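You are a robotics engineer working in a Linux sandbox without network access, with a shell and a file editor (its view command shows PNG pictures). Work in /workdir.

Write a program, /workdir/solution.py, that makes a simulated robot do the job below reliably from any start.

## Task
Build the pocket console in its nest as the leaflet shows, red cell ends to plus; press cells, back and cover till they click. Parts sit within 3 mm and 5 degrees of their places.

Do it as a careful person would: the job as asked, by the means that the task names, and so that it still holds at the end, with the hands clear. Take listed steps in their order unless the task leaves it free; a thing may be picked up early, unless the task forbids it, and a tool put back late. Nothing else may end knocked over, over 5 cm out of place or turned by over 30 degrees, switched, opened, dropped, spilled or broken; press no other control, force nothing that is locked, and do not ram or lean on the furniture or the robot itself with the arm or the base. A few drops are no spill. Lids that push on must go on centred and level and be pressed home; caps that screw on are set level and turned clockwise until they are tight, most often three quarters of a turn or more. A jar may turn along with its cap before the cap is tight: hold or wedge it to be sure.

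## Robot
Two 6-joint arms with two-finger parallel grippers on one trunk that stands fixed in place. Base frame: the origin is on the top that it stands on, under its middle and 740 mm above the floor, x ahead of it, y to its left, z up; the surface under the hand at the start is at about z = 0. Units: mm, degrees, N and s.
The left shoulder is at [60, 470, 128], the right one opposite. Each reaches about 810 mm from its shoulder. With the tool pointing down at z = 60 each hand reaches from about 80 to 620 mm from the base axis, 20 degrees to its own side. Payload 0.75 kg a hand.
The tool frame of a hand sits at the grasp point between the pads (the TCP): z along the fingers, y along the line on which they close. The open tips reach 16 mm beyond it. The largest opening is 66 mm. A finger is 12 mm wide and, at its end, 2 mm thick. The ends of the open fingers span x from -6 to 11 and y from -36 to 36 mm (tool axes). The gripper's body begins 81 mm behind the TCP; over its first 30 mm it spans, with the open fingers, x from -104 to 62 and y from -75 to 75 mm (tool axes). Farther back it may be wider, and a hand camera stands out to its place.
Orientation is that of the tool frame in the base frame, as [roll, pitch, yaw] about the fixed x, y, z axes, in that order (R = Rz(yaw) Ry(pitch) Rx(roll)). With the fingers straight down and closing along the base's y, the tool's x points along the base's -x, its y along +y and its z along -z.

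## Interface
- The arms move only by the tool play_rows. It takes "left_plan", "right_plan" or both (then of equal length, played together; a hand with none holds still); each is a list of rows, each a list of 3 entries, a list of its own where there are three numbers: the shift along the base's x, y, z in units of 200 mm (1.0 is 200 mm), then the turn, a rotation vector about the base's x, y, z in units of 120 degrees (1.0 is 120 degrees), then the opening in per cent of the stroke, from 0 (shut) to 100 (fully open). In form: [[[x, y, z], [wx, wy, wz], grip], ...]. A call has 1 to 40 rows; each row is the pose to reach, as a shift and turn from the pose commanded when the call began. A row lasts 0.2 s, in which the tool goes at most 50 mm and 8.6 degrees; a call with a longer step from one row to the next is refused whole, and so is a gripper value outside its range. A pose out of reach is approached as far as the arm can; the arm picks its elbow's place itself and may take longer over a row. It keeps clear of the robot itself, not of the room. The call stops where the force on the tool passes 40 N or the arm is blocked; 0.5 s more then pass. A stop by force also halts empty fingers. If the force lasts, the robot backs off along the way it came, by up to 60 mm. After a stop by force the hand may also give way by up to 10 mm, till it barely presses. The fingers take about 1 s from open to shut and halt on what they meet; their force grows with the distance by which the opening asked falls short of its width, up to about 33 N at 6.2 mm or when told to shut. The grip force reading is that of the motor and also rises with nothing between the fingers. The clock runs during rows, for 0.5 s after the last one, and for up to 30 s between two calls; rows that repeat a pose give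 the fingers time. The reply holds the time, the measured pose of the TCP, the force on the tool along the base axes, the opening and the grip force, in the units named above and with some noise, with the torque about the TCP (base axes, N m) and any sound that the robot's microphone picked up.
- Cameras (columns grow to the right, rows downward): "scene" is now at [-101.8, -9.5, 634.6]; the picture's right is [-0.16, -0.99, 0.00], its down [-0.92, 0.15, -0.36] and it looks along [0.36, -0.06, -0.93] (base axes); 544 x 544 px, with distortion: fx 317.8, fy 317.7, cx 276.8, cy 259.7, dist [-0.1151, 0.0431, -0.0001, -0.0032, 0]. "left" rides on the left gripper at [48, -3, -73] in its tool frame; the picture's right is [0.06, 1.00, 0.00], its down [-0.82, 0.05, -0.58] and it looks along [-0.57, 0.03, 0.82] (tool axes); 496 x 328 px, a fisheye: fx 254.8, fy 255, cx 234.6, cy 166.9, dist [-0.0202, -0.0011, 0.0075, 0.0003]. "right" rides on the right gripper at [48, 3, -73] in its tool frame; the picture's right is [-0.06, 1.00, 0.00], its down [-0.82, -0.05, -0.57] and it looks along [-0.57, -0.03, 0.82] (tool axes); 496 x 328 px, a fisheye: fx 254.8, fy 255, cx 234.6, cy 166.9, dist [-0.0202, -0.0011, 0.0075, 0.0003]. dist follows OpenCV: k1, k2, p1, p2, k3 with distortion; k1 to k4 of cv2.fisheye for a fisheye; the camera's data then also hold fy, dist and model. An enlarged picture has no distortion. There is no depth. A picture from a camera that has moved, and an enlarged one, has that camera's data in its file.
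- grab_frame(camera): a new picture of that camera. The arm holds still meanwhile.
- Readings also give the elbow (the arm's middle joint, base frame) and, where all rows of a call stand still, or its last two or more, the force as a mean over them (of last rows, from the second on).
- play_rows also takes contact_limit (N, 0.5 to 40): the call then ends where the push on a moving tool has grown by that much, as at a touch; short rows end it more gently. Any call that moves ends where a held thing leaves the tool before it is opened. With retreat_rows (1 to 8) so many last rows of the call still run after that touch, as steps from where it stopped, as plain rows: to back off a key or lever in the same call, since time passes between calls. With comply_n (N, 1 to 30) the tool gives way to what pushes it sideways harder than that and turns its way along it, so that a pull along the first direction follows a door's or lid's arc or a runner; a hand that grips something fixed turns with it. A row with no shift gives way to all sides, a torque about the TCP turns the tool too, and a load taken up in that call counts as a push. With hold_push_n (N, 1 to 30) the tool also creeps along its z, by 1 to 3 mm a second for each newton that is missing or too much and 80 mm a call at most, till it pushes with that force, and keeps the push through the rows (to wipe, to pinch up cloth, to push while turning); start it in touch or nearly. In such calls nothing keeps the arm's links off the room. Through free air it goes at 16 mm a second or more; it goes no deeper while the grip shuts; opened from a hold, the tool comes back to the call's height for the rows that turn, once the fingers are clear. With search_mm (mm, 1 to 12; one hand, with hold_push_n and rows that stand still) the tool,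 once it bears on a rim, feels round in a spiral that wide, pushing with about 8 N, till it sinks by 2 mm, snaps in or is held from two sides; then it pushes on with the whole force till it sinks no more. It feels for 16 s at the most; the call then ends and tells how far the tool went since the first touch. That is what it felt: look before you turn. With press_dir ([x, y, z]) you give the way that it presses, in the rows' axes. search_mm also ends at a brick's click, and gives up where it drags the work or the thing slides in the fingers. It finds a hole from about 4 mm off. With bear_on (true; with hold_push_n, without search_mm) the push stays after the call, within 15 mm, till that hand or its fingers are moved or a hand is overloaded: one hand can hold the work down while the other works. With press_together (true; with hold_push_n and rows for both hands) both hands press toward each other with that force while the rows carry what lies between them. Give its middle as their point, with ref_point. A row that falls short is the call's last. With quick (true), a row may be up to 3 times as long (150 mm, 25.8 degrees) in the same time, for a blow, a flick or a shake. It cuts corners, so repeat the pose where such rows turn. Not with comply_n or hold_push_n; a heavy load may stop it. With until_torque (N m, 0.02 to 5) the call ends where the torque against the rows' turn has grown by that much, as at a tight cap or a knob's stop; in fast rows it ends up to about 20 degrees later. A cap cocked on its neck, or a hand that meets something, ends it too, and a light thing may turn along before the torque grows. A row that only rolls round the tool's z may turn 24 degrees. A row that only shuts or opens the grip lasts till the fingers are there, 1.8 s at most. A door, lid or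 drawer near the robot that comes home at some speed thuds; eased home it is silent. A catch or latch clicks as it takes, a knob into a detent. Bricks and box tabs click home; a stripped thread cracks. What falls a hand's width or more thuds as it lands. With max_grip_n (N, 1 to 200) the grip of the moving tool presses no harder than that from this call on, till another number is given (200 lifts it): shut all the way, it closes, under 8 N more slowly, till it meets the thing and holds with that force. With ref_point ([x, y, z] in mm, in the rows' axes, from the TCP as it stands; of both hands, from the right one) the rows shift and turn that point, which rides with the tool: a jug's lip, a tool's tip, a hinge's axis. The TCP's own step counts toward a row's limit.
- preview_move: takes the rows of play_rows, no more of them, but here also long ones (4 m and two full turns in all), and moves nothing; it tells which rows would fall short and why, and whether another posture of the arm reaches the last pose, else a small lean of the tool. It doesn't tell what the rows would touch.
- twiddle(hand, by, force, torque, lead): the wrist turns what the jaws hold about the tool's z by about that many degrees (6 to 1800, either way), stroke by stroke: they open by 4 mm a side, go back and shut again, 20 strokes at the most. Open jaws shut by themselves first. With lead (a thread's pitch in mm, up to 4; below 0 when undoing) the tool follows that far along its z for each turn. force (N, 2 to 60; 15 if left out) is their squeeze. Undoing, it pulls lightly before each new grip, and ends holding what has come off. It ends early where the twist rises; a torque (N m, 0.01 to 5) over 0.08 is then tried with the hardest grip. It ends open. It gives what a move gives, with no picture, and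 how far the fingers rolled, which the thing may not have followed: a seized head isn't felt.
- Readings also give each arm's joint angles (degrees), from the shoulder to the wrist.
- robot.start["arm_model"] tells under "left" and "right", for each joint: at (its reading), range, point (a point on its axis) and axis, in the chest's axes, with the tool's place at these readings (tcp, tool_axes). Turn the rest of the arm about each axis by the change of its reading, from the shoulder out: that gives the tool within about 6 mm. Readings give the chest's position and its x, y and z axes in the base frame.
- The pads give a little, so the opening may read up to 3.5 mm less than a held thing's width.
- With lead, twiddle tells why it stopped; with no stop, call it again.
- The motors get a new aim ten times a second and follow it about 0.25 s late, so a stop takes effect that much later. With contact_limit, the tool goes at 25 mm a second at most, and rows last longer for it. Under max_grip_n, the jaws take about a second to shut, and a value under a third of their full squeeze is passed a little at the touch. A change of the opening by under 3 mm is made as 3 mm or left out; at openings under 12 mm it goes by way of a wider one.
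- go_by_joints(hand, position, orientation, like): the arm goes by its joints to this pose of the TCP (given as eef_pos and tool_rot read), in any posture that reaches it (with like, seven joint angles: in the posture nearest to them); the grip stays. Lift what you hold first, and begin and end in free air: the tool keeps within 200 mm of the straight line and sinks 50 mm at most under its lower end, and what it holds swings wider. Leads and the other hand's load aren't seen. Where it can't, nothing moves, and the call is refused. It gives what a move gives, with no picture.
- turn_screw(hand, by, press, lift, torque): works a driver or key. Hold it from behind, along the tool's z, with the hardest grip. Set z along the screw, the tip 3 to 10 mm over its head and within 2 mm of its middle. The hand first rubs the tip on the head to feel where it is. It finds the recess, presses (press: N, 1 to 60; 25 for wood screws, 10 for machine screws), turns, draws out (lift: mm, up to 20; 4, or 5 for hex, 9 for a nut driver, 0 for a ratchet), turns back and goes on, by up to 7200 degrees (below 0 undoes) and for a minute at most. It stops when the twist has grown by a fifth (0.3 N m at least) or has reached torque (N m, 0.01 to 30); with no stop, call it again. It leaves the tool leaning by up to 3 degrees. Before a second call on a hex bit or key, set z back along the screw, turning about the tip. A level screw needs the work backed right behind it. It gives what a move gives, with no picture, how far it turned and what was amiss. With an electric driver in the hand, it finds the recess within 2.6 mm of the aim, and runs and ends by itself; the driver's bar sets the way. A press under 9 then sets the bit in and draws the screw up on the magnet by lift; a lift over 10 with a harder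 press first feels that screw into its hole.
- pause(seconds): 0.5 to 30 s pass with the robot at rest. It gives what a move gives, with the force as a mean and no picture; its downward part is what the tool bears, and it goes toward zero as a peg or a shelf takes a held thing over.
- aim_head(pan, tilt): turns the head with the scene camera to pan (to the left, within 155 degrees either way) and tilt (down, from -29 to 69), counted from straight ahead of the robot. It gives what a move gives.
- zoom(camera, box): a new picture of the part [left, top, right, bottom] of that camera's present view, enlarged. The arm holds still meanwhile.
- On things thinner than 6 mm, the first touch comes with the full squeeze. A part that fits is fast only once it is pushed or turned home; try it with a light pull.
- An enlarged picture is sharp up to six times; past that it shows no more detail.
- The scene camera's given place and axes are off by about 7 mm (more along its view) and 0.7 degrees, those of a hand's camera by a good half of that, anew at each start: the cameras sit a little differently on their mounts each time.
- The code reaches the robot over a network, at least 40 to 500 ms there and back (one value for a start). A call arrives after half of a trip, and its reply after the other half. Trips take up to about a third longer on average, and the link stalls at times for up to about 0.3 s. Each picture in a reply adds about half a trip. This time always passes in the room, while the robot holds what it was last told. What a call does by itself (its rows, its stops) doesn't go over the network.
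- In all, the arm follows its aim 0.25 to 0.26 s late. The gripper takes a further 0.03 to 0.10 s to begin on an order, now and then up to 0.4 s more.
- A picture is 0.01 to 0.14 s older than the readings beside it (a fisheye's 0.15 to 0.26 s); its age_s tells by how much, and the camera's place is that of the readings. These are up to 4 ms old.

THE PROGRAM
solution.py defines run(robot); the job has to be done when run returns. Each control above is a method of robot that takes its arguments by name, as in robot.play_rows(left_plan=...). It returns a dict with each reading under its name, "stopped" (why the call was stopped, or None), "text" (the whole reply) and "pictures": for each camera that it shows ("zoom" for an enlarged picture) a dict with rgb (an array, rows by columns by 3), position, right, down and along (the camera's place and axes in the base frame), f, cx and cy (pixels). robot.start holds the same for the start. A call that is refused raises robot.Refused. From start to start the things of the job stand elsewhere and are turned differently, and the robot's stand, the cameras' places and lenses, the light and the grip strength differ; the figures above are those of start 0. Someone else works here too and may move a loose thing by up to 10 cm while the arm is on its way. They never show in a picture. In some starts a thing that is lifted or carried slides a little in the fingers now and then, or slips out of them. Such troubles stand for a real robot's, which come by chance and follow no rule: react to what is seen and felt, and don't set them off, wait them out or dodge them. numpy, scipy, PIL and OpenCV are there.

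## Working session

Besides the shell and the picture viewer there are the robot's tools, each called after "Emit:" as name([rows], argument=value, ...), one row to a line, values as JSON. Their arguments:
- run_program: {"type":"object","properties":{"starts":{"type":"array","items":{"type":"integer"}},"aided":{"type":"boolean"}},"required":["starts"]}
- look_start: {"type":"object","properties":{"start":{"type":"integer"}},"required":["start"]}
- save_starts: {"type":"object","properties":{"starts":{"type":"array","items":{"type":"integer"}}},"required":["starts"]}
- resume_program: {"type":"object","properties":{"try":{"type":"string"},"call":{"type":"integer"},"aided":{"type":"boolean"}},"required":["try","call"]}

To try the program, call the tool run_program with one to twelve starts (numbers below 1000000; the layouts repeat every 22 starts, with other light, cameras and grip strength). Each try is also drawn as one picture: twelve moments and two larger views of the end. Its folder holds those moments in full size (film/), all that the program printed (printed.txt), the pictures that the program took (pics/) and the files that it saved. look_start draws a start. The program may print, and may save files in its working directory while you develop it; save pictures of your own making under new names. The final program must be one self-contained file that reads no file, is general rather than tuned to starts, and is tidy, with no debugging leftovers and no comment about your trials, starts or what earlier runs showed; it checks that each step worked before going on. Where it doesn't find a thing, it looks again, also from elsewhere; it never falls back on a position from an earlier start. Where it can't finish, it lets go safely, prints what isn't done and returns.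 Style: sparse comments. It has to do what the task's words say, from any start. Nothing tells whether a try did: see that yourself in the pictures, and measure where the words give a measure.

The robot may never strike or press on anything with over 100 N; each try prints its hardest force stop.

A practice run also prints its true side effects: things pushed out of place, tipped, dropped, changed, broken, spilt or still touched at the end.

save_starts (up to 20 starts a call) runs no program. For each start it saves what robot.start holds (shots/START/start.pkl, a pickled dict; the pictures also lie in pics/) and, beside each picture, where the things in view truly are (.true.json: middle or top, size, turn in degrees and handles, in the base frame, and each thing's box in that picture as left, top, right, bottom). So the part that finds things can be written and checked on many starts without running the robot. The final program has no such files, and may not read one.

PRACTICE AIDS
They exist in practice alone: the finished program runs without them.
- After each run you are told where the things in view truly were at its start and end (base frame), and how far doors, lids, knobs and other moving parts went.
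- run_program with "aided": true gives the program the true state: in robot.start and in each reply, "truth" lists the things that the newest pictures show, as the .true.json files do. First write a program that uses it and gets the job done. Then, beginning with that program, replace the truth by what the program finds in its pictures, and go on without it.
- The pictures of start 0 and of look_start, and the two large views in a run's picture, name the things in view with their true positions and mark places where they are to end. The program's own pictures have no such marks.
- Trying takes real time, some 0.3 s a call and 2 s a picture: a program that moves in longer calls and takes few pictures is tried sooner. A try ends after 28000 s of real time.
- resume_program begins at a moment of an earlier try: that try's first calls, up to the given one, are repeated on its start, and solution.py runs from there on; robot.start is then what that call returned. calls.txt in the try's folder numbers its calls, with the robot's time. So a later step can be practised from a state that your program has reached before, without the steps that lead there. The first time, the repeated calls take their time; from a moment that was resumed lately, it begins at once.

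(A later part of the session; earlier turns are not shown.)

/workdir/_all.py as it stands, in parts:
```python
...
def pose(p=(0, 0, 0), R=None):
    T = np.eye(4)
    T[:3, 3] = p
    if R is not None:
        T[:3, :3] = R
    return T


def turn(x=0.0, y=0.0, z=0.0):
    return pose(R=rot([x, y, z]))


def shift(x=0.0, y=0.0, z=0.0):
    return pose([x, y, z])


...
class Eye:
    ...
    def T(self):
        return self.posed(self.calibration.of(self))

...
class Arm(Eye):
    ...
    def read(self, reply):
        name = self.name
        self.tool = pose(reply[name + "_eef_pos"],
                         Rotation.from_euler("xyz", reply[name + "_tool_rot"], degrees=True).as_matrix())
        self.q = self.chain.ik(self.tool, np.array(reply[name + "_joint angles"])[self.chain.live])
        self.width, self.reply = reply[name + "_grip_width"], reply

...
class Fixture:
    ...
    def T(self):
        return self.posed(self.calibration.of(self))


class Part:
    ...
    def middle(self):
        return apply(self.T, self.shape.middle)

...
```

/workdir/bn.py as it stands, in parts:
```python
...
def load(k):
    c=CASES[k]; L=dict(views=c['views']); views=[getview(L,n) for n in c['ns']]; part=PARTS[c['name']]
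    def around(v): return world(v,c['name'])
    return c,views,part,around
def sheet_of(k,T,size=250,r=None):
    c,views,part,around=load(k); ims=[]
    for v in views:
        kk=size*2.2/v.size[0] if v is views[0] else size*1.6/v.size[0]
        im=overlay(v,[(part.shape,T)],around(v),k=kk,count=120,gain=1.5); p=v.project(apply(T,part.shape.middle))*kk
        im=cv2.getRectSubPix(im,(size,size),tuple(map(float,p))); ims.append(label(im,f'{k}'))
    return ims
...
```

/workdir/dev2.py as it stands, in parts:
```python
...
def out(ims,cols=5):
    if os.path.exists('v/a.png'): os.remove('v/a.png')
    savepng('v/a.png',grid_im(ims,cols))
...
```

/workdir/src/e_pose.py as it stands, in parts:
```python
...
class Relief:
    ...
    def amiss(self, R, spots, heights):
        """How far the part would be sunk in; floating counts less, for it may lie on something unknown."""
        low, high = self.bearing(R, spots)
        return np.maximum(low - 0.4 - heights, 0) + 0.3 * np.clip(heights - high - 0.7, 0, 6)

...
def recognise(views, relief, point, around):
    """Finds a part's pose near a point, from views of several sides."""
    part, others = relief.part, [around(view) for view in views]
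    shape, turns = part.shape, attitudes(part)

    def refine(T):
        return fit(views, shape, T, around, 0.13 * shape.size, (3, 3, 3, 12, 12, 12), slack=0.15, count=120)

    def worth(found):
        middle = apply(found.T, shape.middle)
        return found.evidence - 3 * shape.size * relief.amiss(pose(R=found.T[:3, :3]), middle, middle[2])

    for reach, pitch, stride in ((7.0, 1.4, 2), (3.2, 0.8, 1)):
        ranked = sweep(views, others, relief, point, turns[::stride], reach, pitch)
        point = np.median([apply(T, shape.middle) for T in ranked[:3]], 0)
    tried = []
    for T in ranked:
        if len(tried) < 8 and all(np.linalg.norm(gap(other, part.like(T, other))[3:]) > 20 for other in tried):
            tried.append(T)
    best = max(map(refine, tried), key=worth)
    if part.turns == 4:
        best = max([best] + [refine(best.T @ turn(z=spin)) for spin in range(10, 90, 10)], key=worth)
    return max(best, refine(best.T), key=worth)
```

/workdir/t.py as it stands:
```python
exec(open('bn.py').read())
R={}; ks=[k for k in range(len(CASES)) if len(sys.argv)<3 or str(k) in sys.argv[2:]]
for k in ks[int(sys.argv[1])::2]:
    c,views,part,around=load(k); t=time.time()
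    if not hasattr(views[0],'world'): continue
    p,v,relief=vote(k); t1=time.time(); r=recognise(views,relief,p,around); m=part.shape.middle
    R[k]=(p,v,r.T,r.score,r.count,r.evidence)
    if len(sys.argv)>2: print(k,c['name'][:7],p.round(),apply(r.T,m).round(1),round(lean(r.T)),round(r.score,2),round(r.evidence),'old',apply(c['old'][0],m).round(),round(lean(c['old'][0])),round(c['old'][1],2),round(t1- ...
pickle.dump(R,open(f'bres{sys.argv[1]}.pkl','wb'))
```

```bash
cd /workdir && python - <<'E'
p='src/e_pose.py'; s=open(p).read()
s=s.replace('''    if part.turns == 4:
        best = max([best] + [refine(best.T @ turn(z=spin)) for spin in range(10, 90, 10)], key=worth)
    return max(best, refine(best.T), key=worth)
''','''    best = max([best] + [refine(shift(*step) @ best.T) for step in 1.5 * np.r_[np.eye(3), -np.eye(3)]], key=worth)
    if part.turns == 4:
        best = max([best] + [refine(best.T @ turn(z=spin)) for spin in range(10, 90, 10)], key=worth)
    return best
''').replace('''        return found.evidence - 3 * shape.size * relief.amiss(pose(R=found.T[:3, :3]), middle, middle[2])''',
'''        return found.evidence + shape.size * (0.5 * found.T[2, 2] - 3 * relief.amiss(pose(R=found.T[:3, :3]), middle, middle[2]))''')
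open(p,'w').write(s)
E
K="6 10 113 117 122 167 46 58 76"; (OMP_NUM_THREADS=1 python t.py 0 $K & OMP_NUM_THREADS=1 python t.py 1 $K; wait) | sort -n; cat > t3.py <<'E'
exec(open('bn.py').read())
R={**pickle.load(open('bres0.pkl','rb')),**pickle.load(open('bres1.pkl','rb'))}
ims=[]
for k in [6,10,117,167,58,76]: ims+=sheet_of(k,R[k][2])
out(ims,6)
E
python t3.py
```

```text
6 far cel [141. -83.  19.] [140.1 -79.3  19.3] 19 0.34 -26 old [155. -66.  16.] 89 0.73 0.4 9.8
10 left sh [ 104. -333.   11.] [ 105.5 -332.2    8.9] 1 0.8 76 old [ 106. -332.    9.] 1 0.77 0.3 6.5
46 orange  [160.  30.  29.] [160.   29.2  25.2] 7 0.66 40 old [160.  29.  25.] 7 0.67 0.3 5.5
58 teal ke [ 184. -157.    7.] [ 183.8 -158.8    6.3] 73 0.69 50 old [ 184. -159.    6.] 73 0.68 0.2 3.4
76 teal ke [ 198. -296.   11.] [ 198.  -295.5   10.8] 72 0.62 32 old [ 198. -296.   11.] 72 0.65 0.2 4.0
113 cross k [ 142. -374.    9.] [ 145.6 -372.     7.6] 15 0.74 110 old [ 146. -372.    6.] 8 0.52 0.2 4.4
117 cross k [ 146. -373.    9.] [ 146.1 -371.3    7.7] 16 0.72 90 old [ 146. -371.    8.] 16 0.75 0.2 4.4
122 cross k [ 146. -372.    9.] [ 146.1 -370.9    8. ] 16 0.76 101 old [ 146. -371.    8.] 16 0.78 0.2 4.2
167 cross k [ 187. -275.   17.] [ 185.  -274.9   14.9] 0 0.64 70 old [ 184. -275.   15.] 0 0.79 0.2 4.7
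```

View /workdir/v/a.png

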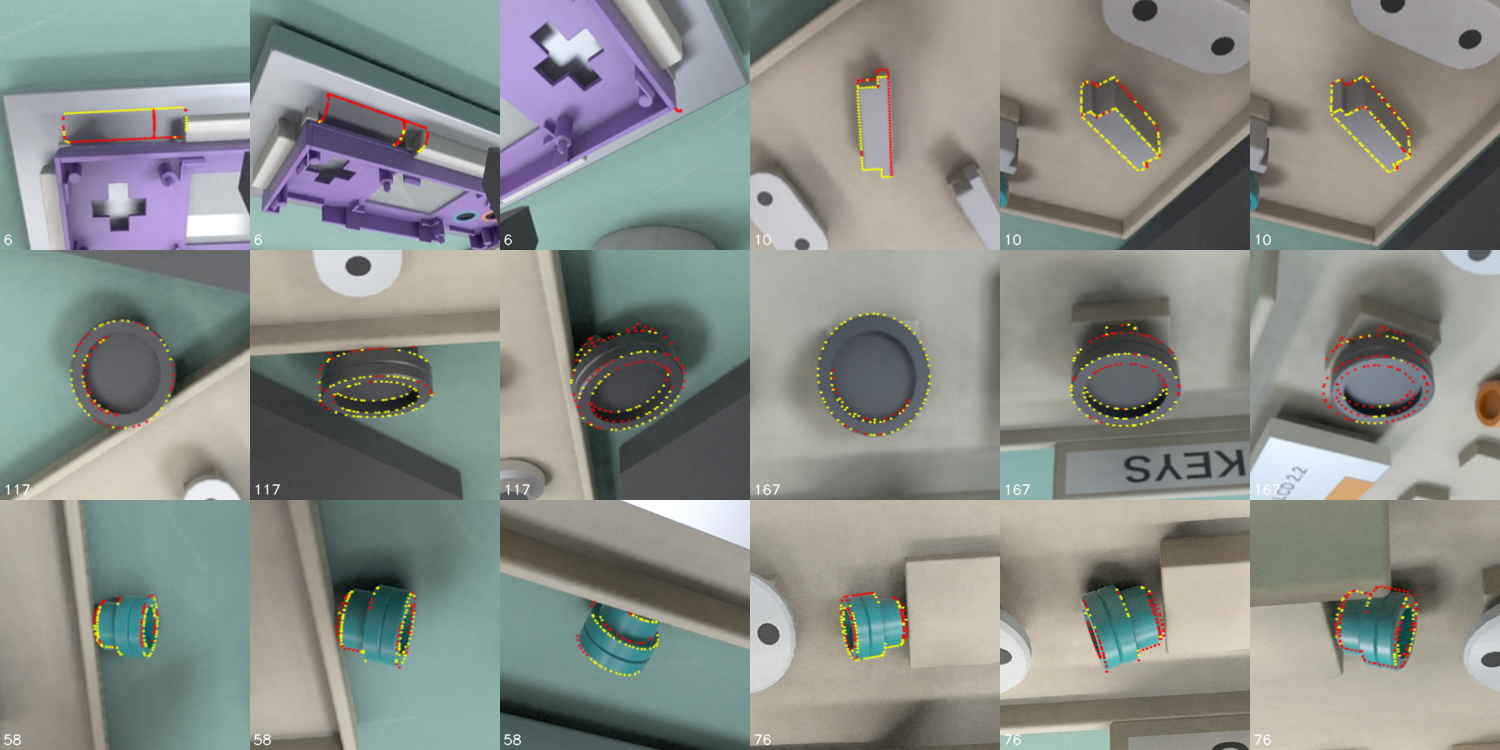

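```bash
cd /workdir && wc -l src/*.py && cat src/g_bench.py src/h_parts.py
```

```text
   85 src/a_geom.py
   40 src/b_kin.py
   55 src/c_cam.py
  311 src/d_shape.py
   82 src/d_tint.py
  175 src/e_models.py
   91 src/e_pose.py
  410 src/f_arm.py
  284 src/g_bench.py
  113 src/h_parts.py
  101 src/i_plan.py
  255 src/j_job.py
 2002 total


# ---------------------------------------------------------------- the things on the bench

class Fixture:
    """A tray, or the face in its nest; the calibration keeps its place."""

    def __init__(self, name, calibration, shape, under=None):
        self.name, self.calibration, self.shape, self.under = name, calibration, shape, under

    @staticmethod
    def posed(place):
        return shift(*place[:3]) @ turn(z=place[3])

    @property
    def T(self):
        return self.posed(self.calibration.of(self))


class Part:
    """A loose part; it is on a fixture, another part or a hand, or on nothing while its place is unknown.

    It goes from its home on a tray to its seat on a base, and meets that seat's rim at the entry height.
    turns is the order of its symmetry about z, and axis the one that it is round about, if any.
    pitch is the hand's lean at which its camera sees enough of the part, and drop the last bit that it slides in by itself.
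    One that clicks home may stand proud by so much till it is pressed.
    """

    def __init__(self, name, shape, tray, home, base, seat, entry, grips, presses=(), turns=1, axis=None, pitch=0,
                 squeeze=24.0, drop=0.0, proud=0.0):
        self.name, self.shape, self.tray, self.base, self.seat, self.entry = name, shape, tray, base, seat, entry
        self.grips, self.presses, self.turns, self.axis = grips, presses, turns, axis
        self.pitch, self.squeeze, self.drop, self.proud = pitch, squeeze, drop, proud
        self.on, self.local = (None, None) if home is None else (tray, shift(*home))
        self.home, self.known, self.clicked, self.misses = self.local, home is not None, False, []
        self.points = np.vstack([skin(solid, max(1.2, shape.size / 25)) for solid in shape.solids])

    @property
    def T(self):
        return self.on.T @ self.local

    @property
    def middle(self):
        return apply(self.T, self.shape.middle)

    def put(self, on, T):
        self.on, self.local = on, inv(on.T) @ T

    def like(self, T, other):
        """Of the poses that look the same as T, the one turned most like the other."""
        if self.axis is not None:
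            return pose(T[:3, 3], between(other[:3, self.axis], T[:3, self.axis]) @ other[:3, :3])
        return max((T @ turn(z=360 * k / self.turns) for k in range(self.turns)),
                   key=lambda same: np.trace(same[:3, :3].T @ other[:3, :3]))


class Grip:
    """Jaws closing to a width on a band at a height, their ends reaching past it by the bite; or from end to end."""

    def __init__(self, width, height, bite=0.0, sides=range(0, 360, 15), endwise=False, y=0.0):
        self.width, self.bite, self.sides, self.endwise, self.centre = width, bite, sides, endwise, (0, y, height)

    def hand(self, side, pitch=0.0):
        tip = turn(x=np.sign(pitch) * 90) if self.endwise else turn(y=pitch)
        return shift(*self.centre) @ turn(z=side) @ tip @ shift(z=-self.bite) @ DOWN

    def pitches(self):
        sizes = np.array([90] if self.endwise else [0, 10, 20, 26, 32, 38, 45, 60, 75, 90, 105, 120, 135, 150])
        return np.unique([sizes, -sizes])


def parts_list(face, keys, boards):
    """The parts in the leaflet's order."""
    across_x, across_y = (-90, 90), (0, 180)
    key_grips = [Grip(12.6, 8.5, 1.6), Grip(12.6, 9.6, 1.4), Grip(12.6, 6.6, 1.2), Grip(11, 5.5, 1.5, endwise=True)]
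    board = Part("board", board_shape(), boards, (2, 0, 14.4), face, shift(z=32.8), 4.4,
                 [Grip(48, 0.8, 1.8, across_x, y=y) for y in (0, 45, -45)])
    back = Part("back", back_shape(), boards, (76, 0, 4), face, shift(z=WALL), 3,
                [Grip(57.8, 10, 2, across_x, y=y) for y in (0, 53, -53)],
                [Grip(49, 16.6, 0, across_x), Grip(40, 16.6, 0, across_x, y=45), Grip(40, 16.6, 0, across_x, y=-45)],
                turns=2, proud=2.5)
    return [
        Part("speaker", speaker_shape(), keys, None, face, shift(-16, 47, FLOOR), 2.6,
             [Grip(12, 6.7, 1.3), Grip(18, 2.4, 1.3), Grip(8.1, 4, 1.5, endwise=True)], axis=2),
        Part("screen", screen_shape(), keys, (52, 46, 10), face, shift(z=FLOOR), 3.8, [Grip(49.5, 4.2, 1.7, across_y)]),
        Part("teal key", round_key_shape(TEAL), keys, None, face, shift(9, 42, 16.8), 5.3, key_grips, axis=2, drop=2),
        Part("orange key", round_key_shape(ORANGE), keys, None, face, shift(1, 57, 16.8), 5.3, key_grips, axis=2, drop=2),
        Part("cross key", cross_key_shape(), keys, None, face, shift(-3, -50, 16.95), 5.2,
             [Grip(25, 9.4, 1.5), Grip(25, 8.2, 1.6), Grip(11, 5.5, 1.5, endwise=True)], turns=4, pitch=-20, drop=1),
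        *[Part(name, shoulder_key_shape(), keys, (-50.5, home, 10), face, shift(27.55, seat, FLOOR), 9.9,
               [Grip(7.75, 6.5, 1.7, across_x), Grip(9.4, 4.7, 1.5, across_x, endwise=True)])
          for name, home, seat in (("left shoulder key", 34, 52), ("right shoulder key", -30, -52))],
        Part("oval pad", oval_pad_shape(), keys, (-2, -58, 10), face, shift(5, 49.5, 25.3) @ turn(z=28.07), 2.6,
             [Grip(14.7, 4.9, 1.4, across_x)], turns=2, squeeze=10),
        Part("round pad", round_pad_shape(), keys, (54, -60, 10), face, shift(-3, -50, 24.9), 2.8,
             [Grip(25.1, 5, 1.1)], turns=4, squeeze=10),
        board,
        *[Part(name, cell_shape(), boards, (home, -46, 14.2), board, shift(seat, 0, 7.3), 8.5,
               [Grip(10, 0, 2.0, across_x)], [Grip(14, 5, 0, across_y)], axis=1, proud=4.5)
          for name, home, seat in (("far cell", -56, 13), ("near cell", -88, -13))],
        back,
        Part("cover", cover_shape(), boards, (-72, 46, 11.6), face, shift(z=WALL + 13.1), 3.7, [Grip(46.4, 5.7, 1.3, across_x)],
             [Grip(20, 7, 0, across_x)], turns=2, proud=2.5)]


GOOD = 0.62
YAWS = np.array([0, 30, -30, 60, -60, 90, -90, 120, -120, 150, -150, 180])


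def vantage(point, distance, yaw, slant):
    """The hand's pose whose camera sees a point over the fingers, slant degrees from the upright."""
    T = turn(z=yaw) @ turn(y=20 - slant) @ DOWN
    seen = np.array([44, 0, -88]) + rot([0, -20, 0]) @ [0, 0, distance]
    return pose(point - T[:3, :3] @ seen, T[:3, :3])


class Bench:
    """What stands where, and how to get a hand there and look at it."""

    def __init__(self, robot):
        self.robot, self.calibration = robot, Calibration()
        self.head = Head(robot, self.calibration)
        self.face = Fixture("face", self.calibration, face_shape(), nest_shape())
        self.keys = Fixture("key tray", self.calibration, key_tray_shape())
        self.boards = Fixture("board tray", self.calibration, board_tray_shape())
        self.left = Arm(robot, "left", self.calibration, self.boards)
        self.right = self.busy = Arm(robot, "right", self.calibration, self.keys)
        self.fixtures, self.parts = [], parts_list(self.face, self.keys, self.boards)

    def bodies(self, *without):
        known = [part for part in self.parts if self.ground(part) is not None]
        return ([TABLE, FEET] + [(fixture.under, fixture.T) for fixture in self.fixtures if fixture.under]
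                + [(thing.shape, thing.T) for thing in self.fixtures + known if thing not in without])

    def ground(self, thing):
        """The fixture or hand that a thing rests on in the end."""
        while isinstance(thing, Part):
            thing = thing.on
        return thing if isinstance(thing, Arm) or thing in self.fixtures else None

    def nearest(self, point):
        return min(self.fixtures, key=lambda f: (f.under or f.shape).clearance(apply(inv(f.T), [point]), 400))

    def level(self, point, *without):
        """The height of what lies under a point."""
        return 200 - cast(self.bodies(*without), np.r_[point[:2], 200], np.array([[0, 0, -1.0]]))[0][0]

    def clearance(self, points, bodies, within=4.0):
        return min(shape.clearance(apply(inv(T), points), within) for shape, T in bodies)

    def room_for(self, hand, width, bodies):
        """The gap that the fingers keep; the hand's bulk must keep 8 mm more."""
        fingers, bulk = hand_points(width)
        return min(self.clearance(apply(hand, fingers), bodies),
                   self.clearance(apply(hand, bulk), bodies + [POST_AND_LEAFLET], 12) - 8)

    # ---- moving

    def way(self, arm, T, *onward):
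        """Joint readings that lead to a pose over the top of whatever stands between, if one can go on from there."""
        points = np.vstack(hand_points(round(arm.width)) + ((apply(arm.load.local, arm.load.points),) if arm.load else ()))
        a, b = arm.T[:2, 3], T[:2, 3]
        line = np.linspace(a, b, 2 + int(np.linalg.norm(b - a) / 15))
        reach, top = 45 + (arm.load.shape.size if arm.load else 0), 13.0
        for shape, P in self.bodies(arm.load)[2:]:
            near = cdist(apply(P, shape.middles)[:, :2], line).min(1) < shape.radii + reach
            top = max([top] + [apply(P, np.r_[s.low, s.high])[:, 2].max() for s, n in zip(shape.solids, near) if n])
        for floor, via in ((0, []), (70, []), (110, []), (160, []), (110, [arm.stand_by])):
            rises = [max(0.0, top + 8 - apply(P, points)[:, 2].min(), floor - P[2, 3]) for P in (arm.T, T)]
            up, over = ([arm.above(P, rise)] * int(rise > 1) for P, rise in zip((arm.T, T), rises))
            with suppress(NoWay):
                path = arm.route(up + via + over + [T])
                rooms = [self.room_for(arm.posed(q=q), round(arm.width), [TABLE, FEET]) for q in [arm.q] + path]
                if min(rooms) > min(rooms[0], rooms[-1], 2) - 1 and arm.can_follow(path + arm.route(onward, path[-1])):
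                    return path
        return None

    def travel(self, arm, T):
        path = self.way(arm, T)
        if path is None:
            raise NoWay(f"the {arm.name} hand has no way to {np.round(T[:3, 3])}")
        arm.follow(path)
        if arm.lost:
            arm.regain()

    def park(self, arm):
        if np.linalg.norm(gap(arm.T, arm.stand_by)) > 30:
            self.travel(arm, arm.stand_by)

    def take_turn(self, arm):
        self.park(self.left if arm is self.right else self.right)
        self.busy = arm
        if not arm.calibrated:
            self.calibrate(arm)

    def view_from(self, arm, point, distance, yaws, slant):
        """Goes to the first of the vantages that is free and in easy reach, and tells its yaw."""
        bodies = self.bodies(arm.load)
        for further in (0, 30, 60, 100):
            for yaw in yaws:
                T = vantage(point, distance + further, yaw, slant)
                q = arm.solve(T)
                if q is not None and arm.leeway(q) > 8 and self.room_for(T, round(arm.width), bodies) > 3.9:
                    with suppress(NoWay):
                        self.travel(arm, T)
                        return yaw
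        raise NoWay(f"the {arm.name} hand has no view of {np.round(point)}")

    # ---- fixtures

    def around(self, *without):
        bodies = self.bodies(*without)
        return lambda view: bodies + view.own

    def hunt(self, view, fixture, reach):
        """Fits a fixture that may be well off its expected place."""
        others, shape, best = self.around(fixture)(view), fixture.shape, Fit(fixture.T)
        sight, wide = unit(view.T[:3, 3] - fixture.T[:3, 3]), (20, 20, 20, 5, 5, 5)
        for depth in (0, 8, -8, 16, -16):
            T = slide(view, shape, shift(*depth * sight) @ fixture.T, others, reach, (-6, -3, 0, 3, 6))[0]
            for span in (6, 3):
                moved = [(s, T @ inv(fixture.T) @ P) for s, P in others[2:-len(view.own) or None]]
                found = fit([view], shape, T, moved + view.own + [(TABLE[0], T)], span, wide)
                T = found.T
            best = max(best, found, key=lambda f: f.score * min(1, f.count / 60))
        return best

    def survey(self, eye, fixture, views=None, centre=None):
        """Measures a fixture, and with it the eye's own errors; tells whether it was made out."""
        views = views or [eye.picture()]
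        doubt, found = self.calibration.doubt(eye, fixture), Fit(fixture.T)
        if doubt < 2:
            found = fit(views, fixture.shape, fixture.T, self.around(fixture), 1.5, (2, 2, 1.5, 1, 1, 1), centre=centre)
        if found.score < GOOD + 0.08:
            found = max(found, self.hunt(views[0], fixture, np.clip(3 * doubt, 10, 40)), key=lambda f: f.score)
        if found.score < GOOD or found.count < 40:
            return False
        if np.linalg.norm(gap(found.T, fixture.T)[:2]) > 2.5 + 4 * doubt:
            self.calibration.enter(fixture, self.calibration.of(fixture), [20, 20, 0.3, 10])
        self.calibration.observe(eye, fixture, found)
        return True

    def overview(self, fixture):
        return self.head.picture(fixture.T[:3, 3] + [0, 0, 10], 1.15 * fixture.shape.size + 25)

    def find_fixture(self, fixture):
        """Searches the head's picture for a fixture."""
        if fixture in self.fixtures:
            self.fixtures.remove(fixture)
        group = [(shape, np.eye(4)) for shape in (fixture.shape, fixture.under) if shape]
        group += [(part.shape, part.local) for part in self.parts if part.on is fixture]
        sheet = Sheet(self.head.picture(), self.bodies(), np.array([160, 0, 10.0]), (180, 430), 3.0)
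        self.fixtures.append(fixture)
        merit, yaw = sheet.merit(group, np.arange(-60, 61, 4))
        for spot in sheet.peaks(merit, fixture.shape.size, 3):
            self.calibration.enter(fixture, [*sheet.points[spot][:2], 0, yaw[spot]], [12, 12, 0.7, 3])
            if self.survey(self.head, fixture, [self.overview(fixture)]):
                return
        self.fixtures.remove(fixture)
        raise Trouble(f"the {fixture.name} was not found")

    def look_round(self):
        """Lets the head check that the fixtures stand where they are thought to."""
        self.park(self.left)
        self.park(self.right)
        for fixture in (self.face, self.keys, self.boards):
            if fixture not in self.fixtures or not self.survey(self.head, fixture, [self.overview(fixture)]):
                self.find_fixture(fixture)

    def calibrate(self, arm):
        inward = -np.sign(arm.base[1])
        self.park(arm)
        arm.find_fingers()
        for fixture, distance, yaw, slant in ((arm.tray, 220, 0, 20), (arm.tray, 190, 90 * inward, 40),
                                              (self.face, 180, 90 * inward, 15), (self.face, 170, 0, 30)):
            for attempt in range(3):
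                self.view_from(arm, fixture.T[:3, 3], distance + 25 * attempt, yaw + YAWS, slant)
                if self.survey(arm, fixture):
                    break
                if attempt:
                    self.look_round()
            else:
                raise Trouble(f"the {arm.name} hand could not measure the {fixture.name}")
        arm.calibrated = True


# ---------------------------------------------------------------- finding and measuring parts

class Finder(Bench):
    def arm_for(self, part, point):
        own, other = (self.left, self.right) if part.tray is self.boards else (self.right, self.left)
        return own if np.linalg.norm((point - own.base)[:2]) < 595 else other

    def glance(self, arm, point):
        """Checks the hand against the fixture next to a point; tells whether that was made out."""
        fixture = self.nearest(point)
        found = fit([arm.picture()], fixture.shape, fixture.T, self.around(fixture), 2.0, (2, 2, 1.5, 1, 1, 1),
                    centre=apply(inv(fixture.T), point))
        seen = found.score > GOOD - 0.1 and found.count > 40
        if seen:
            self.calibration.observe(arm, fixture, found)
        return seen

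    def colours(self, view, part, middle, half, pitch):
        """A view laid out round a point, and how much each spot in it looks like the part."""
        sheet = Sheet(view, self.around(part)(view) + [POST_AND_LEAFLET], middle, (half, half), pitch)
        yaws = [0] if part.axis == 2 or part.turns == 4 else np.arange(0, 360 / part.turns, 10)
        return sheet, sheet.merit([(part.shape, shift(*-part.shape.middle))], yaws)[0]

    def spots(self, view, part, middle, half, pitch, count):
        sheet, merit = self.colours(view, part, middle, half, pitch)
        return [(merit[k], sheet.points[k]) for k in sheet.peaks(merit, part.shape.size + 3, count) if merit[k] > 0.1]

    def candidates(self, part, last):
        """Places where a part may be: near its last, as the head sees the bench, and as the hands do."""
        if last is not None:
            yield last
        origin, seen = part.tray.T[:3, 3] if last is None else last, []
        fixtures = sorted(self.fixtures, key=lambda fixture: np.linalg.norm(fixture.T[:3, 3] - origin))
        self.look_round()
        for fixture in fixtures:
            middle = fixture.T[:3, 3] + [0, 0, 20 if fixture is self.face else 10]
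            seen += self.spots(self.head.picture(middle, 170), part, middle, 160, 1.2, 3)
        reach = 130 if last is None else 40
        seen.sort(key=lambda spot: 0.003 * max(0.0, np.linalg.norm(spot[1] - origin) - reach) - spot[0])
        yield from [point for _, point in seen[:5]]
        for fixture, (x, y) in product(fixtures, ((0, 0), (-60, -60), (60, -60), (60, 60), (-60, 60))):
            middle = fixture.T[:3, 3] + [x, y, 10]
            arm = self.arm_for(part, middle)
            with suppress(NoWay):
                self.take_turn(arm)
                self.view_from(arm, middle, 220, YAWS + (180 if x < 0 else 0), 20)
                yield from [point for _, point in self.spots(arm.picture(), part, middle, 110, 1.0, 1)]

    def study(self, part, point):
        """Looks at a place from several sides, and takes note of the part if it is there."""
        arm, size = self.arm_for(part, point), part.shape.size
        self.take_turn(arm)
        arm.set_opening(66)
        relief = Relief(self.bodies(part), point, part)
        places, chance = relief.places(point)
        views, yaws, votes = [], [], 0
        for slant in (15, 50, 50):
            order = sorted(YAWS, key=lambda yaw: -min([100] + [abs(wrap(yaw - other)) for other in yaws[1:]]))
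            yaws.append(self.view_from(arm, point, 100 + 2 * size, order, slant))
            self.glance(arm, point)
            half = 2 * size + (14 if views else 30)
            views.append(arm.picture(point, half))
            sheet, merit = self.colours(views[-1], part, point, half, size / 14)
            votes = votes + sheet.behind(np.maximum(merit, 0), places) * chance
            point = places[votes.argmax()]
            if votes.max() < 0.04:
                return False
        found = recognise(views, relief, point, self.around(part))
        T = found.T
        sunk = self.clearance(apply(T, part.points), [(self.face.shape, self.face.T)]) < -1.5
        if found.score < GOOD - 0.04 or found.count < 80 or sunk:
            return False
        if part.axis == 1:
            T = part.like(T, turn(z=np.degrees(np.arctan2(-T[0, 1], T[1, 1]))))
        part.put(self.nearest(point), self.settled(part, T))
        part.known = True
        return True

    def settled(self, part, T):
        """The pose set right on the ground, if it is nearly so."""
        middle = apply(T, part.shape.middle)
        flat = shift(*middle) @ pose(R=between(T[:3, 2], [0, 0, 1.0])) @ shift(*-middle) @ T
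        height = flat[2, 3] - self.level(middle, part)
        return shift(z=-height) @ flat if lean(T) < 3.5 and abs(height) < 0.8 else T

    def locate(self, part):
        last, empty = part.middle if self.ground(part) is not None else None, []
        part.on = None
        for point in self.candidates(part, last):
            if all(np.linalg.norm((point - other)[:2]) > 12 for other in empty):
                with suppress(Trouble):
                    if self.study(part, point):
                        return
                    empty.append(point)
        raise Trouble(f"the {part.name} was not found")

    def close_up(self, arm, part):
        return arm.picture(part.middle, part.shape.size + 9) if part.shape.size < 50 else arm.picture()

    def measure(self, view, part, spread, prior=None, axes=np.eye(3)):
        """The pose of a part that is about where it is thought to be; None if it is not made out there."""
        def refine(T):
            return fit([view], part.shape, T, around, 1.5, spread, part.T if prior is None else prior, axes)

        around = self.around(part)
        best = refine(part.T)
        if best.score < GOOD + 0.12:
            best = max(best, refine(slide(view, part.shape, part.T, around(view), 5.0, (-6, 0, 6))[0]), key=lambda f: f.score)
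        if part.pitch:
            best = max([best] + [refine(best.T @ turn(z=spin)) for spin in (-16, -8, 8, 16)], key=lambda f: f.evidence)
        return part.like(best.T, part.T) if best.score > GOOD - 0.1 and best.count > 15 else None
```

```bash
cd /workdir && cat src/i_plan.py
```

```text
# ---------------------------------------------------------------- handling

def cramp(room):
    """A cost that rises as the fingers' room shrinks."""
    return 4.0 / (min(room, 3.0) + 1.2) - 0.95


class Planner(Finder):
    def reachable(self, arm, hand, leeway=10.0):
        readings = [arm.solve(T) for T in (hand, hand @ shift(z=-25))]
        return all(q is not None and arm.leeway(q) > leeway for q in readings)

    def swing(self, arm, hand):
        """A small cost for hands that are tilted, turned far from the arm's own direction, or close to its foot."""
        q = arm.solve(hand)
        return (0.02 * slant(hand) + 0.002 * abs(q[5]) + 0.01 * max(0.0, abs(q[5]) - 140)
                + 0.06 * max(0.0, 15 - arm.leeway(q)))

    def seating(self, arm, part, hold, width):
        """The cost and pose, on its base, of the best way to seat a part that is held so; or None."""
        best, bodies = None, self.bodies(part)
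        if abs(hold[0, 3]) > 25 or part.pitch and abs(np.degrees(np.arcsin(hold[0, 2])) - part.pitch) > 7:
            return None
        for spin in np.arange(0, 360, 15 if part.axis == 2 else 360 / part.turns):
            seat = part.seat @ turn(z=spin)
            hand = shift(z=0.5 + part.drop) @ part.base.T @ seat @ inv(hold)
            if slant(hand) < 29 and self.reachable(arm, hand):
                tight, wide = (self.room_for(hand, round(width) + spare, bodies) for spare in (3, 7))
                cost = self.swing(arm, hand) + cramp(max(tight, -1)) + 0.3 * cramp(max(wide, -0.5))
                if tight > -0.3 and (best is None or cost < best[0]):
                    best = cost, seat
        return best

    def resting(self, arm, part, hold, width):
        """The pose in which to lay a held part on the hand's tray as nearly upright as may be; or None."""
        bodies, tray, options = self.bodies(part), arm.tray, []
        if part.home is not None and part.tray is tray:
            home = part.like(tray.T @ part.home, part.T)
            if slant(home @ inv(hold)) < 50 and self.reachable(arm, home @ inv(hold)):
                return home
        ball = np.c_[circle(0, 0, part.shape.size + 1, 12), np.full(12, 3.0)]
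        spots = [apply(tray.T, spot) for spot in lattice([0, 0, 4.0], (72, 72), 6.0).reshape(-1, 3)]
        raised = [(shape, T) for shape, T in bodies if shape is not tray.shape]
        raised.append((Shape([s for s in tray.shape.solids if s.middle[2] > 4]), tray.T))
        spots.sort(key=lambda spot: -self.clearance(np.vstack([ball, [0, 0, 3]]) + spot, raised[2:], 8.0)
                   + 0.02 * np.linalg.norm(spot - tray.T[:3, 3] - [20, 40, 0]))
        upright = pose(R=between(hold[:3, 2], [0, 0, -1.0]))
        lacking = rotvec(upright)
        for allowed in (50, 44, 38, 30, 20, 10, 0):
            tipped = pose(R=rot(lacking * min(1.0, allowed / max(np.linalg.norm(lacking), 1e-6))))
            for spot in spots[:2]:
                for yaw in YAWS:
                    hand = turn(z=yaw) @ DOWN @ tipped
                    points = apply(hand @ hold, part.points)
                    hand = shift(*spot - [*apply(hand @ hold, part.shape.middle)[:2], points[:, 2].min()]) @ hand
                    if self.reachable(arm, hand):
                        room = self.room_for(hand, round(width) + 4, bodies)
                        if room > 0.3:
                            options.append((self.swing(arm, hand) + cramp(room), hand @ hold))
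            if options:
                return min(options, key=lambda option: option[0])[1]
        return None

    def choose_grasp(self, arm, part):
        """The grip, the hand's pose on the part and the opening that serve best."""
        bodies, options, best = self.bodies(part), [], None
        for rank, grip in enumerate(part.grips):
            for pitch in grip.pitches():
                fingers = apply(grip.hand(grip.sides[0], pitch), hand_points(grip.width + 1.0)[0])
                if part.shape.clearance(fingers, 1.0) < 0:
                    continue
                amiss = abs(pitch - part.pitch)
                detours = ((amiss > (5 if part.pitch else 27)) + 0.6 * (abs(pitch) > 62) + 0.6 * (abs(pitch) > 92)
                           + grip.endwise + (grip.centre[1] != 0))
                for side in grip.sides:
                    hand = part.T @ grip.hand(side, pitch)
                    if slant(hand) < 52:
                        options.append((0.3 * rank + 0.03 * amiss + 0.02 * slant(hand) + 4 * detours, grip, side, pitch))
        seatings = {}
        for least, grip, side, pitch in sorted(options, key=lambda option: option[0]):
            if best and least + 0.4 > best[0]:
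                break
            local = grip.hand(side, pitch)
            hand = part.T @ local
            if not self.reachable(arm, hand, -2):
                continue
            room, spare = max((self.room_for(hand, round(grip.width) + spare, bodies) * spare / 8, spare) for spare in (8, 4))
            if room < -0.8:
                continue
            key = grip, pitch, side if part.axis != 2 else 0
            if key not in seatings:
                seatings[key] = (self.seating(arm, part, inv(local), grip.width) or [4.0 * (least < 4)])[0]
            cost = least + self.swing(arm, hand) - 0.02 * slant(hand) + cramp(room) + seatings[key]
            cost += 8 * (room < -0.3) + sum(np.linalg.norm(gap(hand, other)) < 20 for other in part.misses)
            if (best is None or cost < best[0]) and self.way(arm, hand @ shift(z=-24), hand):
                best = cost, grip, local, round(grip.width) + spare
        if best is None:
            raise Trouble(f"there is no way to take hold of the {part.name}")
        return best[1:]
```

```bash
cd /workdir && cat src/j_job.py
```

```text
# ---------------------------------------------------------------- the job

TRIES, FLUSH = 8, 1.8


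class Builder(Planner):
    def pick(self, arm, part):
        def hand(back):
            return part.T @ local @ shift(z=-back)

        part.known = False
        grip, local, opening = self.choose_grasp(arm, part)
        arm.opening = min(66, opening + 14 * (self.room_for(hand(24), opening + 14, self.bodies(part)) > 2))
        self.travel(arm, hand(24))
        self.glance(arm, part.middle)
        found = self.measure(self.close_up(arm, part), part, (6, 6, 0.25, 1, 1, 6))
        if found is None:
            raise Trouble(f"the {part.name} is not where it was")
        part.put(part.on, found)
        part.misses.append(hand(0))
        arm.opening = min(66, opening)
        arm.move(hand(13))
        arm.align(hand(0), 1.0)
        arm.creep(hand(6), (0.6, 1.5), 5.0)
        if arm.guide(hand(0), pace=2.0) > 1.0:
            raise Trouble(f"the fingers did not get round the {part.name}")
        arm.squeeze = part.squeeze
        arm.set_opening(0)
        if not -4 < arm.width - grip.width < 2:
            arm.set_opening(opening)
            raise Trouble(f"the {part.name} was not gripped")
        part.put(arm, part.T)
        part.local[1, 3] -= apply(part.local, grip.centre)[1]
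        part.misses.pop()
        arm.load, arm.span, arm.hold = part, grip.width, part.local
        self.look_in_hand(arm)
        arm.guide(shift(z=5) @ arm.T, 5, 2.5)
        arm.move(shift(z=17) @ arm.T)

    def look_in_hand(self, arm):
        """Measures the load; it is taken to sit as deep in the fingers as before, unless it has clearly slid."""
        part, axes = arm.load, arm.T[:3, :3]
        if arm.width < arm.span - 4.5:
            raise Trouble(f"the {part.name} has slipped out")
        view, centre = self.close_up(arm, part), shift(*part.shape.middle)
        free = self.measure(view, part, (3, 0.6, 3, 3, 12, 6), None, axes)
        if free is None:
            return False
        part.put(arm, free)
        slid = gap(arm.hold @ centre, part.local @ centre)
        if abs(slid[2]) > (2.6 if part.axis == 1 else 1.3) or abs(slid[4]) > 7:
            arm.hold = part.local
        firm = self.measure(view, part, (3, 0.4, 0.2, 2, 2, 6), arm.T @ arm.hold, axes)
        part.put(arm, free if firm is None else firm)
        return True

    def let_go(self, arm, on):
        part, arm.load = arm.load, None
        part.put(on, part.T)
        bodies, span = self.bodies(part), round(arm.span)
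        spare = next((spare for spare in (12, 9, 7, 5) if self.room_for(arm.T, span + spare, bodies) > 0.3), 3)
        arm.set_opening(span + spare)
        arm.creep(arm.T @ shift(z=-7), (1.0, 2.5), 2.0, 8)
        arm.move(arm.T @ shift(z=-18))

    def set_down(self, arm):
        part = arm.load
        for _ in range(2):
            rest = self.resting(arm, part, part.local, arm.span)
            if rest is None:
                raise Trouble(f"there is no place to lay the {part.name} down")
            self.travel(arm, shift(z=16) @ rest @ inv(part.local))
            if self.glance(arm, rest[:3, 3]):
                break
            self.look_round()
        else:
            raise Trouble(f"the {arm.tray.name} is not made out")
        arm.move(shift(z=7) @ rest @ inv(part.local))
        arm.guide(rest @ inv(part.local), 1.0, 2.0)
        if 55 < lean(rest) < 125 and part.name == "speaker":
            self.roll_over(arm)
        self.let_go(arm, arm.tray)

    def roll_over(self, arm):
        """Tips a part that stands on its rim towards upright, letting it swivel between the fingers."""
        part = arm.load
        arm.squeeze = 2.0
        arm.send([arm.command] * 5)
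        forward, start = unit(part.T[:3, 2] * [-1, -1, 0]), arm.T
        for share in np.arange(1, 7) / 6:
            goal = shift(*0.75 * share * part.shape.size * forward) @ shift(z=-1.5 - 2.5 * share) @ start
            arm.step(np.clip(arm.left(goal), -2, 2), goal, least=np.inf)

    def sight_base(self, arm, part):
        base = part.base
        seen = self.glance(arm, apply(base.T, part.seat[:3, 3]))
        if isinstance(base, Part):
            found = self.measure(self.close_up(arm, base), base, (1.5, 1.5, 0.3, 0.5, 0.5, 1))
            seen = found is not None
            if seen:
                base.put(base.on, found)
        if not seen:
            raise Trouble(f"the {base.name} is not made out")

    def seat(self, arm, seat):
        """Lowers the held part into its seat and lets go of it."""
        def hand(up):
            return shift(z=up) @ part.base.T @ seat @ inv(part.local)

        part = arm.load
        blind, rim = part.shape.size > 60, part.entry
        for side in (-55, 55) if blind else (0,):
            self.travel(arm, shift(side) @ hand(rim + 14))
            self.sight_base(arm, part)
        self.look_in_hand(arm)
        self.travel(arm, hand(rim + 7))
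        for peck in range(7):
            aside = turn(z=137 * peck) @ [0.5 * (peck > 1), 0, 0, 1]
            arm.align(hand(0), min(1.0, 20 / part.shape.size))
            arm.creep(hand(rim + 3), (0.7, 1.0))
            if not blind:
                self.sight_base(arm, part)
            if not self.look_in_hand(arm):
                raise Trouble(f"the {part.name} is not made out in the hand")
            arm.align(hand(0), min(1.5, 30 / part.shape.size))
            arm.creep(shift(*aside[:3]) @ hand(rim + 2), (0.25, 0.8))
            left = part.drop + arm.guide(shift(*aside[:3]) @ hand(part.drop), rim - 0.8 - part.drop)
            if left < np.clip(rim - 2, 1.2, 2.5) + part.drop / 2 + part.proud:
                return self.let_go(arm, part.base)
            arm.guide(hand(max(left, rim) + 2.5), max(left, rim) + 2.5, 2.0)
        raise Trouble(f"the {part.name} does not go into its seat")

    def inspect(self, arm, part):
        """Looks at a part's seat from two sides, and tells how high the part stands in it; infinity if it lies amiss."""
        middle, views = apply(part.base.T @ part.seat, part.shape.middle), []
        arm.opening = 66
        for slant in (10, 40):
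            order = sorted(YAWS, key=lambda yaw: abs(wrap(yaw - heading(arm.T @ DOWN))))
            self.view_from(arm, middle, 105 + 1.3 * part.shape.size, order, slant)
            self.glance(arm, middle)
            views.append(arm.picture(middle, part.shape.size + 8))
        goal = part.base.T @ part.seat
        found = max((fit(views, part.shape, T, self.around(part), 2.0, (3, 3, 3, 6, 6, 0.1 if part.pitch else 6), slack=0.1)
                     for T in (part.T, part.like(goal, part.T))), key=lambda f: f.evidence)
        part.known = found.score > GOOD - 0.1
        if part.known:
            part.put(part.base, part.like(found.T, part.T))
        centre = shift(*part.shape.middle)
        self.miss = miss = gap(goal @ centre, part.like(found.T, goal) @ centre)
        if not part.known or np.linalg.norm(miss[:2]) > 2 + part.proud / 4:
            return np.inf
        return max(miss[2], np.linalg.norm(miss[3:]) * max(1.0, part.shape.size / 40) / 3)

    def press(self, arm, part):
        """Presses on a part with the fingertips till it clicks."""
        for grip in part.presses:
            hands = [part.T @ grip.hand(side) for side in grip.sides]
            hand = min((T for T in hands if self.reachable(arm, T)), key=lambda T: self.swing(arm, T))
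            arm.opening = grip.width
            self.travel(arm, shift(z=10) @ hand)
            arm.creep(shift(z=2.5) @ hand, (0.6, 1.0))
            arm.guide(shift(z=-part.proud - 1) @ hand, 8)
            spot, arm.clicks = arm.T, 0
            with suppress(Trouble):  # the robot's own stop on force ends the hardest press
                for _ in range(12):
                    if not arm.clicks and np.linalg.norm(arm.left(spot)[:2]) < 3:
                        arm.push()
            part.clicked |= arm.clicks > 0
            arm.move(shift(z=20) @ arm.T)

    def recover(self):
        """Gets the hand that was at work clear after a mishap, and lays down what it still holds."""
        arm, part = self.busy, self.busy.load
        arm.send([arm.command] * 3)
        if part and arm.width < arm.span - 4.5:
            arm.load, middle = None, part.middle
            fall = middle[2] - self.level(middle, part) - part.shape.middle[2]
            part.put(self.nearest(middle), shift(z=-fall) @ part.T)
        if arm.T[2, 3] < 90:
            arm.move(arm.above(arm.T, 25) if arm.load else arm.above(arm.T @ shift(z=-12), 15))
        if arm.lost:
            arm.regain()
        if arm.load:
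            self.set_down(arm)

    def attempt(self, part):
        if not part.known:
            self.locate(part)
        arm, goal = self.arm_for(part, part.middle), part.base.T @ part.seat
        self.take_turn(arm)
        high = self.inspect(arm, part) if np.linalg.norm(gap(goal, part.T)[:3]) < 7 else np.inf
        if high > FLUSH + part.proud and part.known and not part.clicked:
            self.pick(arm, part)
            seating = self.look_in_hand(arm) and self.seating(arm, part, part.local, arm.span)
            if not seating:
                return self.set_down(arm)
            arm.clicks = 0
            self.seat(arm, seating[1])
            part.clicked, high = bool(part.presses and arm.clicks), self.inspect(arm, part)
        if part.presses and not part.clicked and high < FLUSH + part.proud:
            self.press(arm, part)
            high = self.inspect(arm, part)
        return part.clicked and high < 3 if part.presses else high < FLUSH

    def fit_in(self, part):
        reason, upset = f"the {part.name} does not stay in its seat", False
        for _ in range(TRIES):
            try:
                if upset:
                    self.recover()
                    self.look_round()
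                upset = False
                if self.attempt(part):
                    return
            except Trouble as trouble:
                reason, upset = str(trouble), True
        raise Trouble(reason)

    def take_stock(self):
        for fixture in (self.face, self.keys, self.boards):
            self.find_fixture(fixture)
        for part in reversed(self.parts):
            if not part.known:
                with suppress(Trouble):
                    self.locate(part)

    def finish(self, part):
        """Fits a part; once the back is on, it counts as one piece with the face."""
        self.fit_in(part)
        if part.name == "back":
            self.face.shape = Shape(self.face.shape.solids + [solid.moved(part.seat) for solid in part.shape.solids])
            part.on = None

    def withdraw(self):
        for _ in range(3):
            with suppress(Trouble):
                if self.busy.load or self.busy.T[2, 3] < 90:
                    self.recover()
                self.park(self.left)
                return self.park(self.right)


def run(robot):
    builder = Builder(robot)
    todo = list(builder.parts)
    try:
        builder.take_stock()
        while todo:
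            builder.finish(todo[0])
            todo.pop(0)
    except Trouble as trouble:
        print(f"Stopped because {trouble}. Not fitted: {', '.join(part.name for part in todo)}.")
    builder.withdraw()
```

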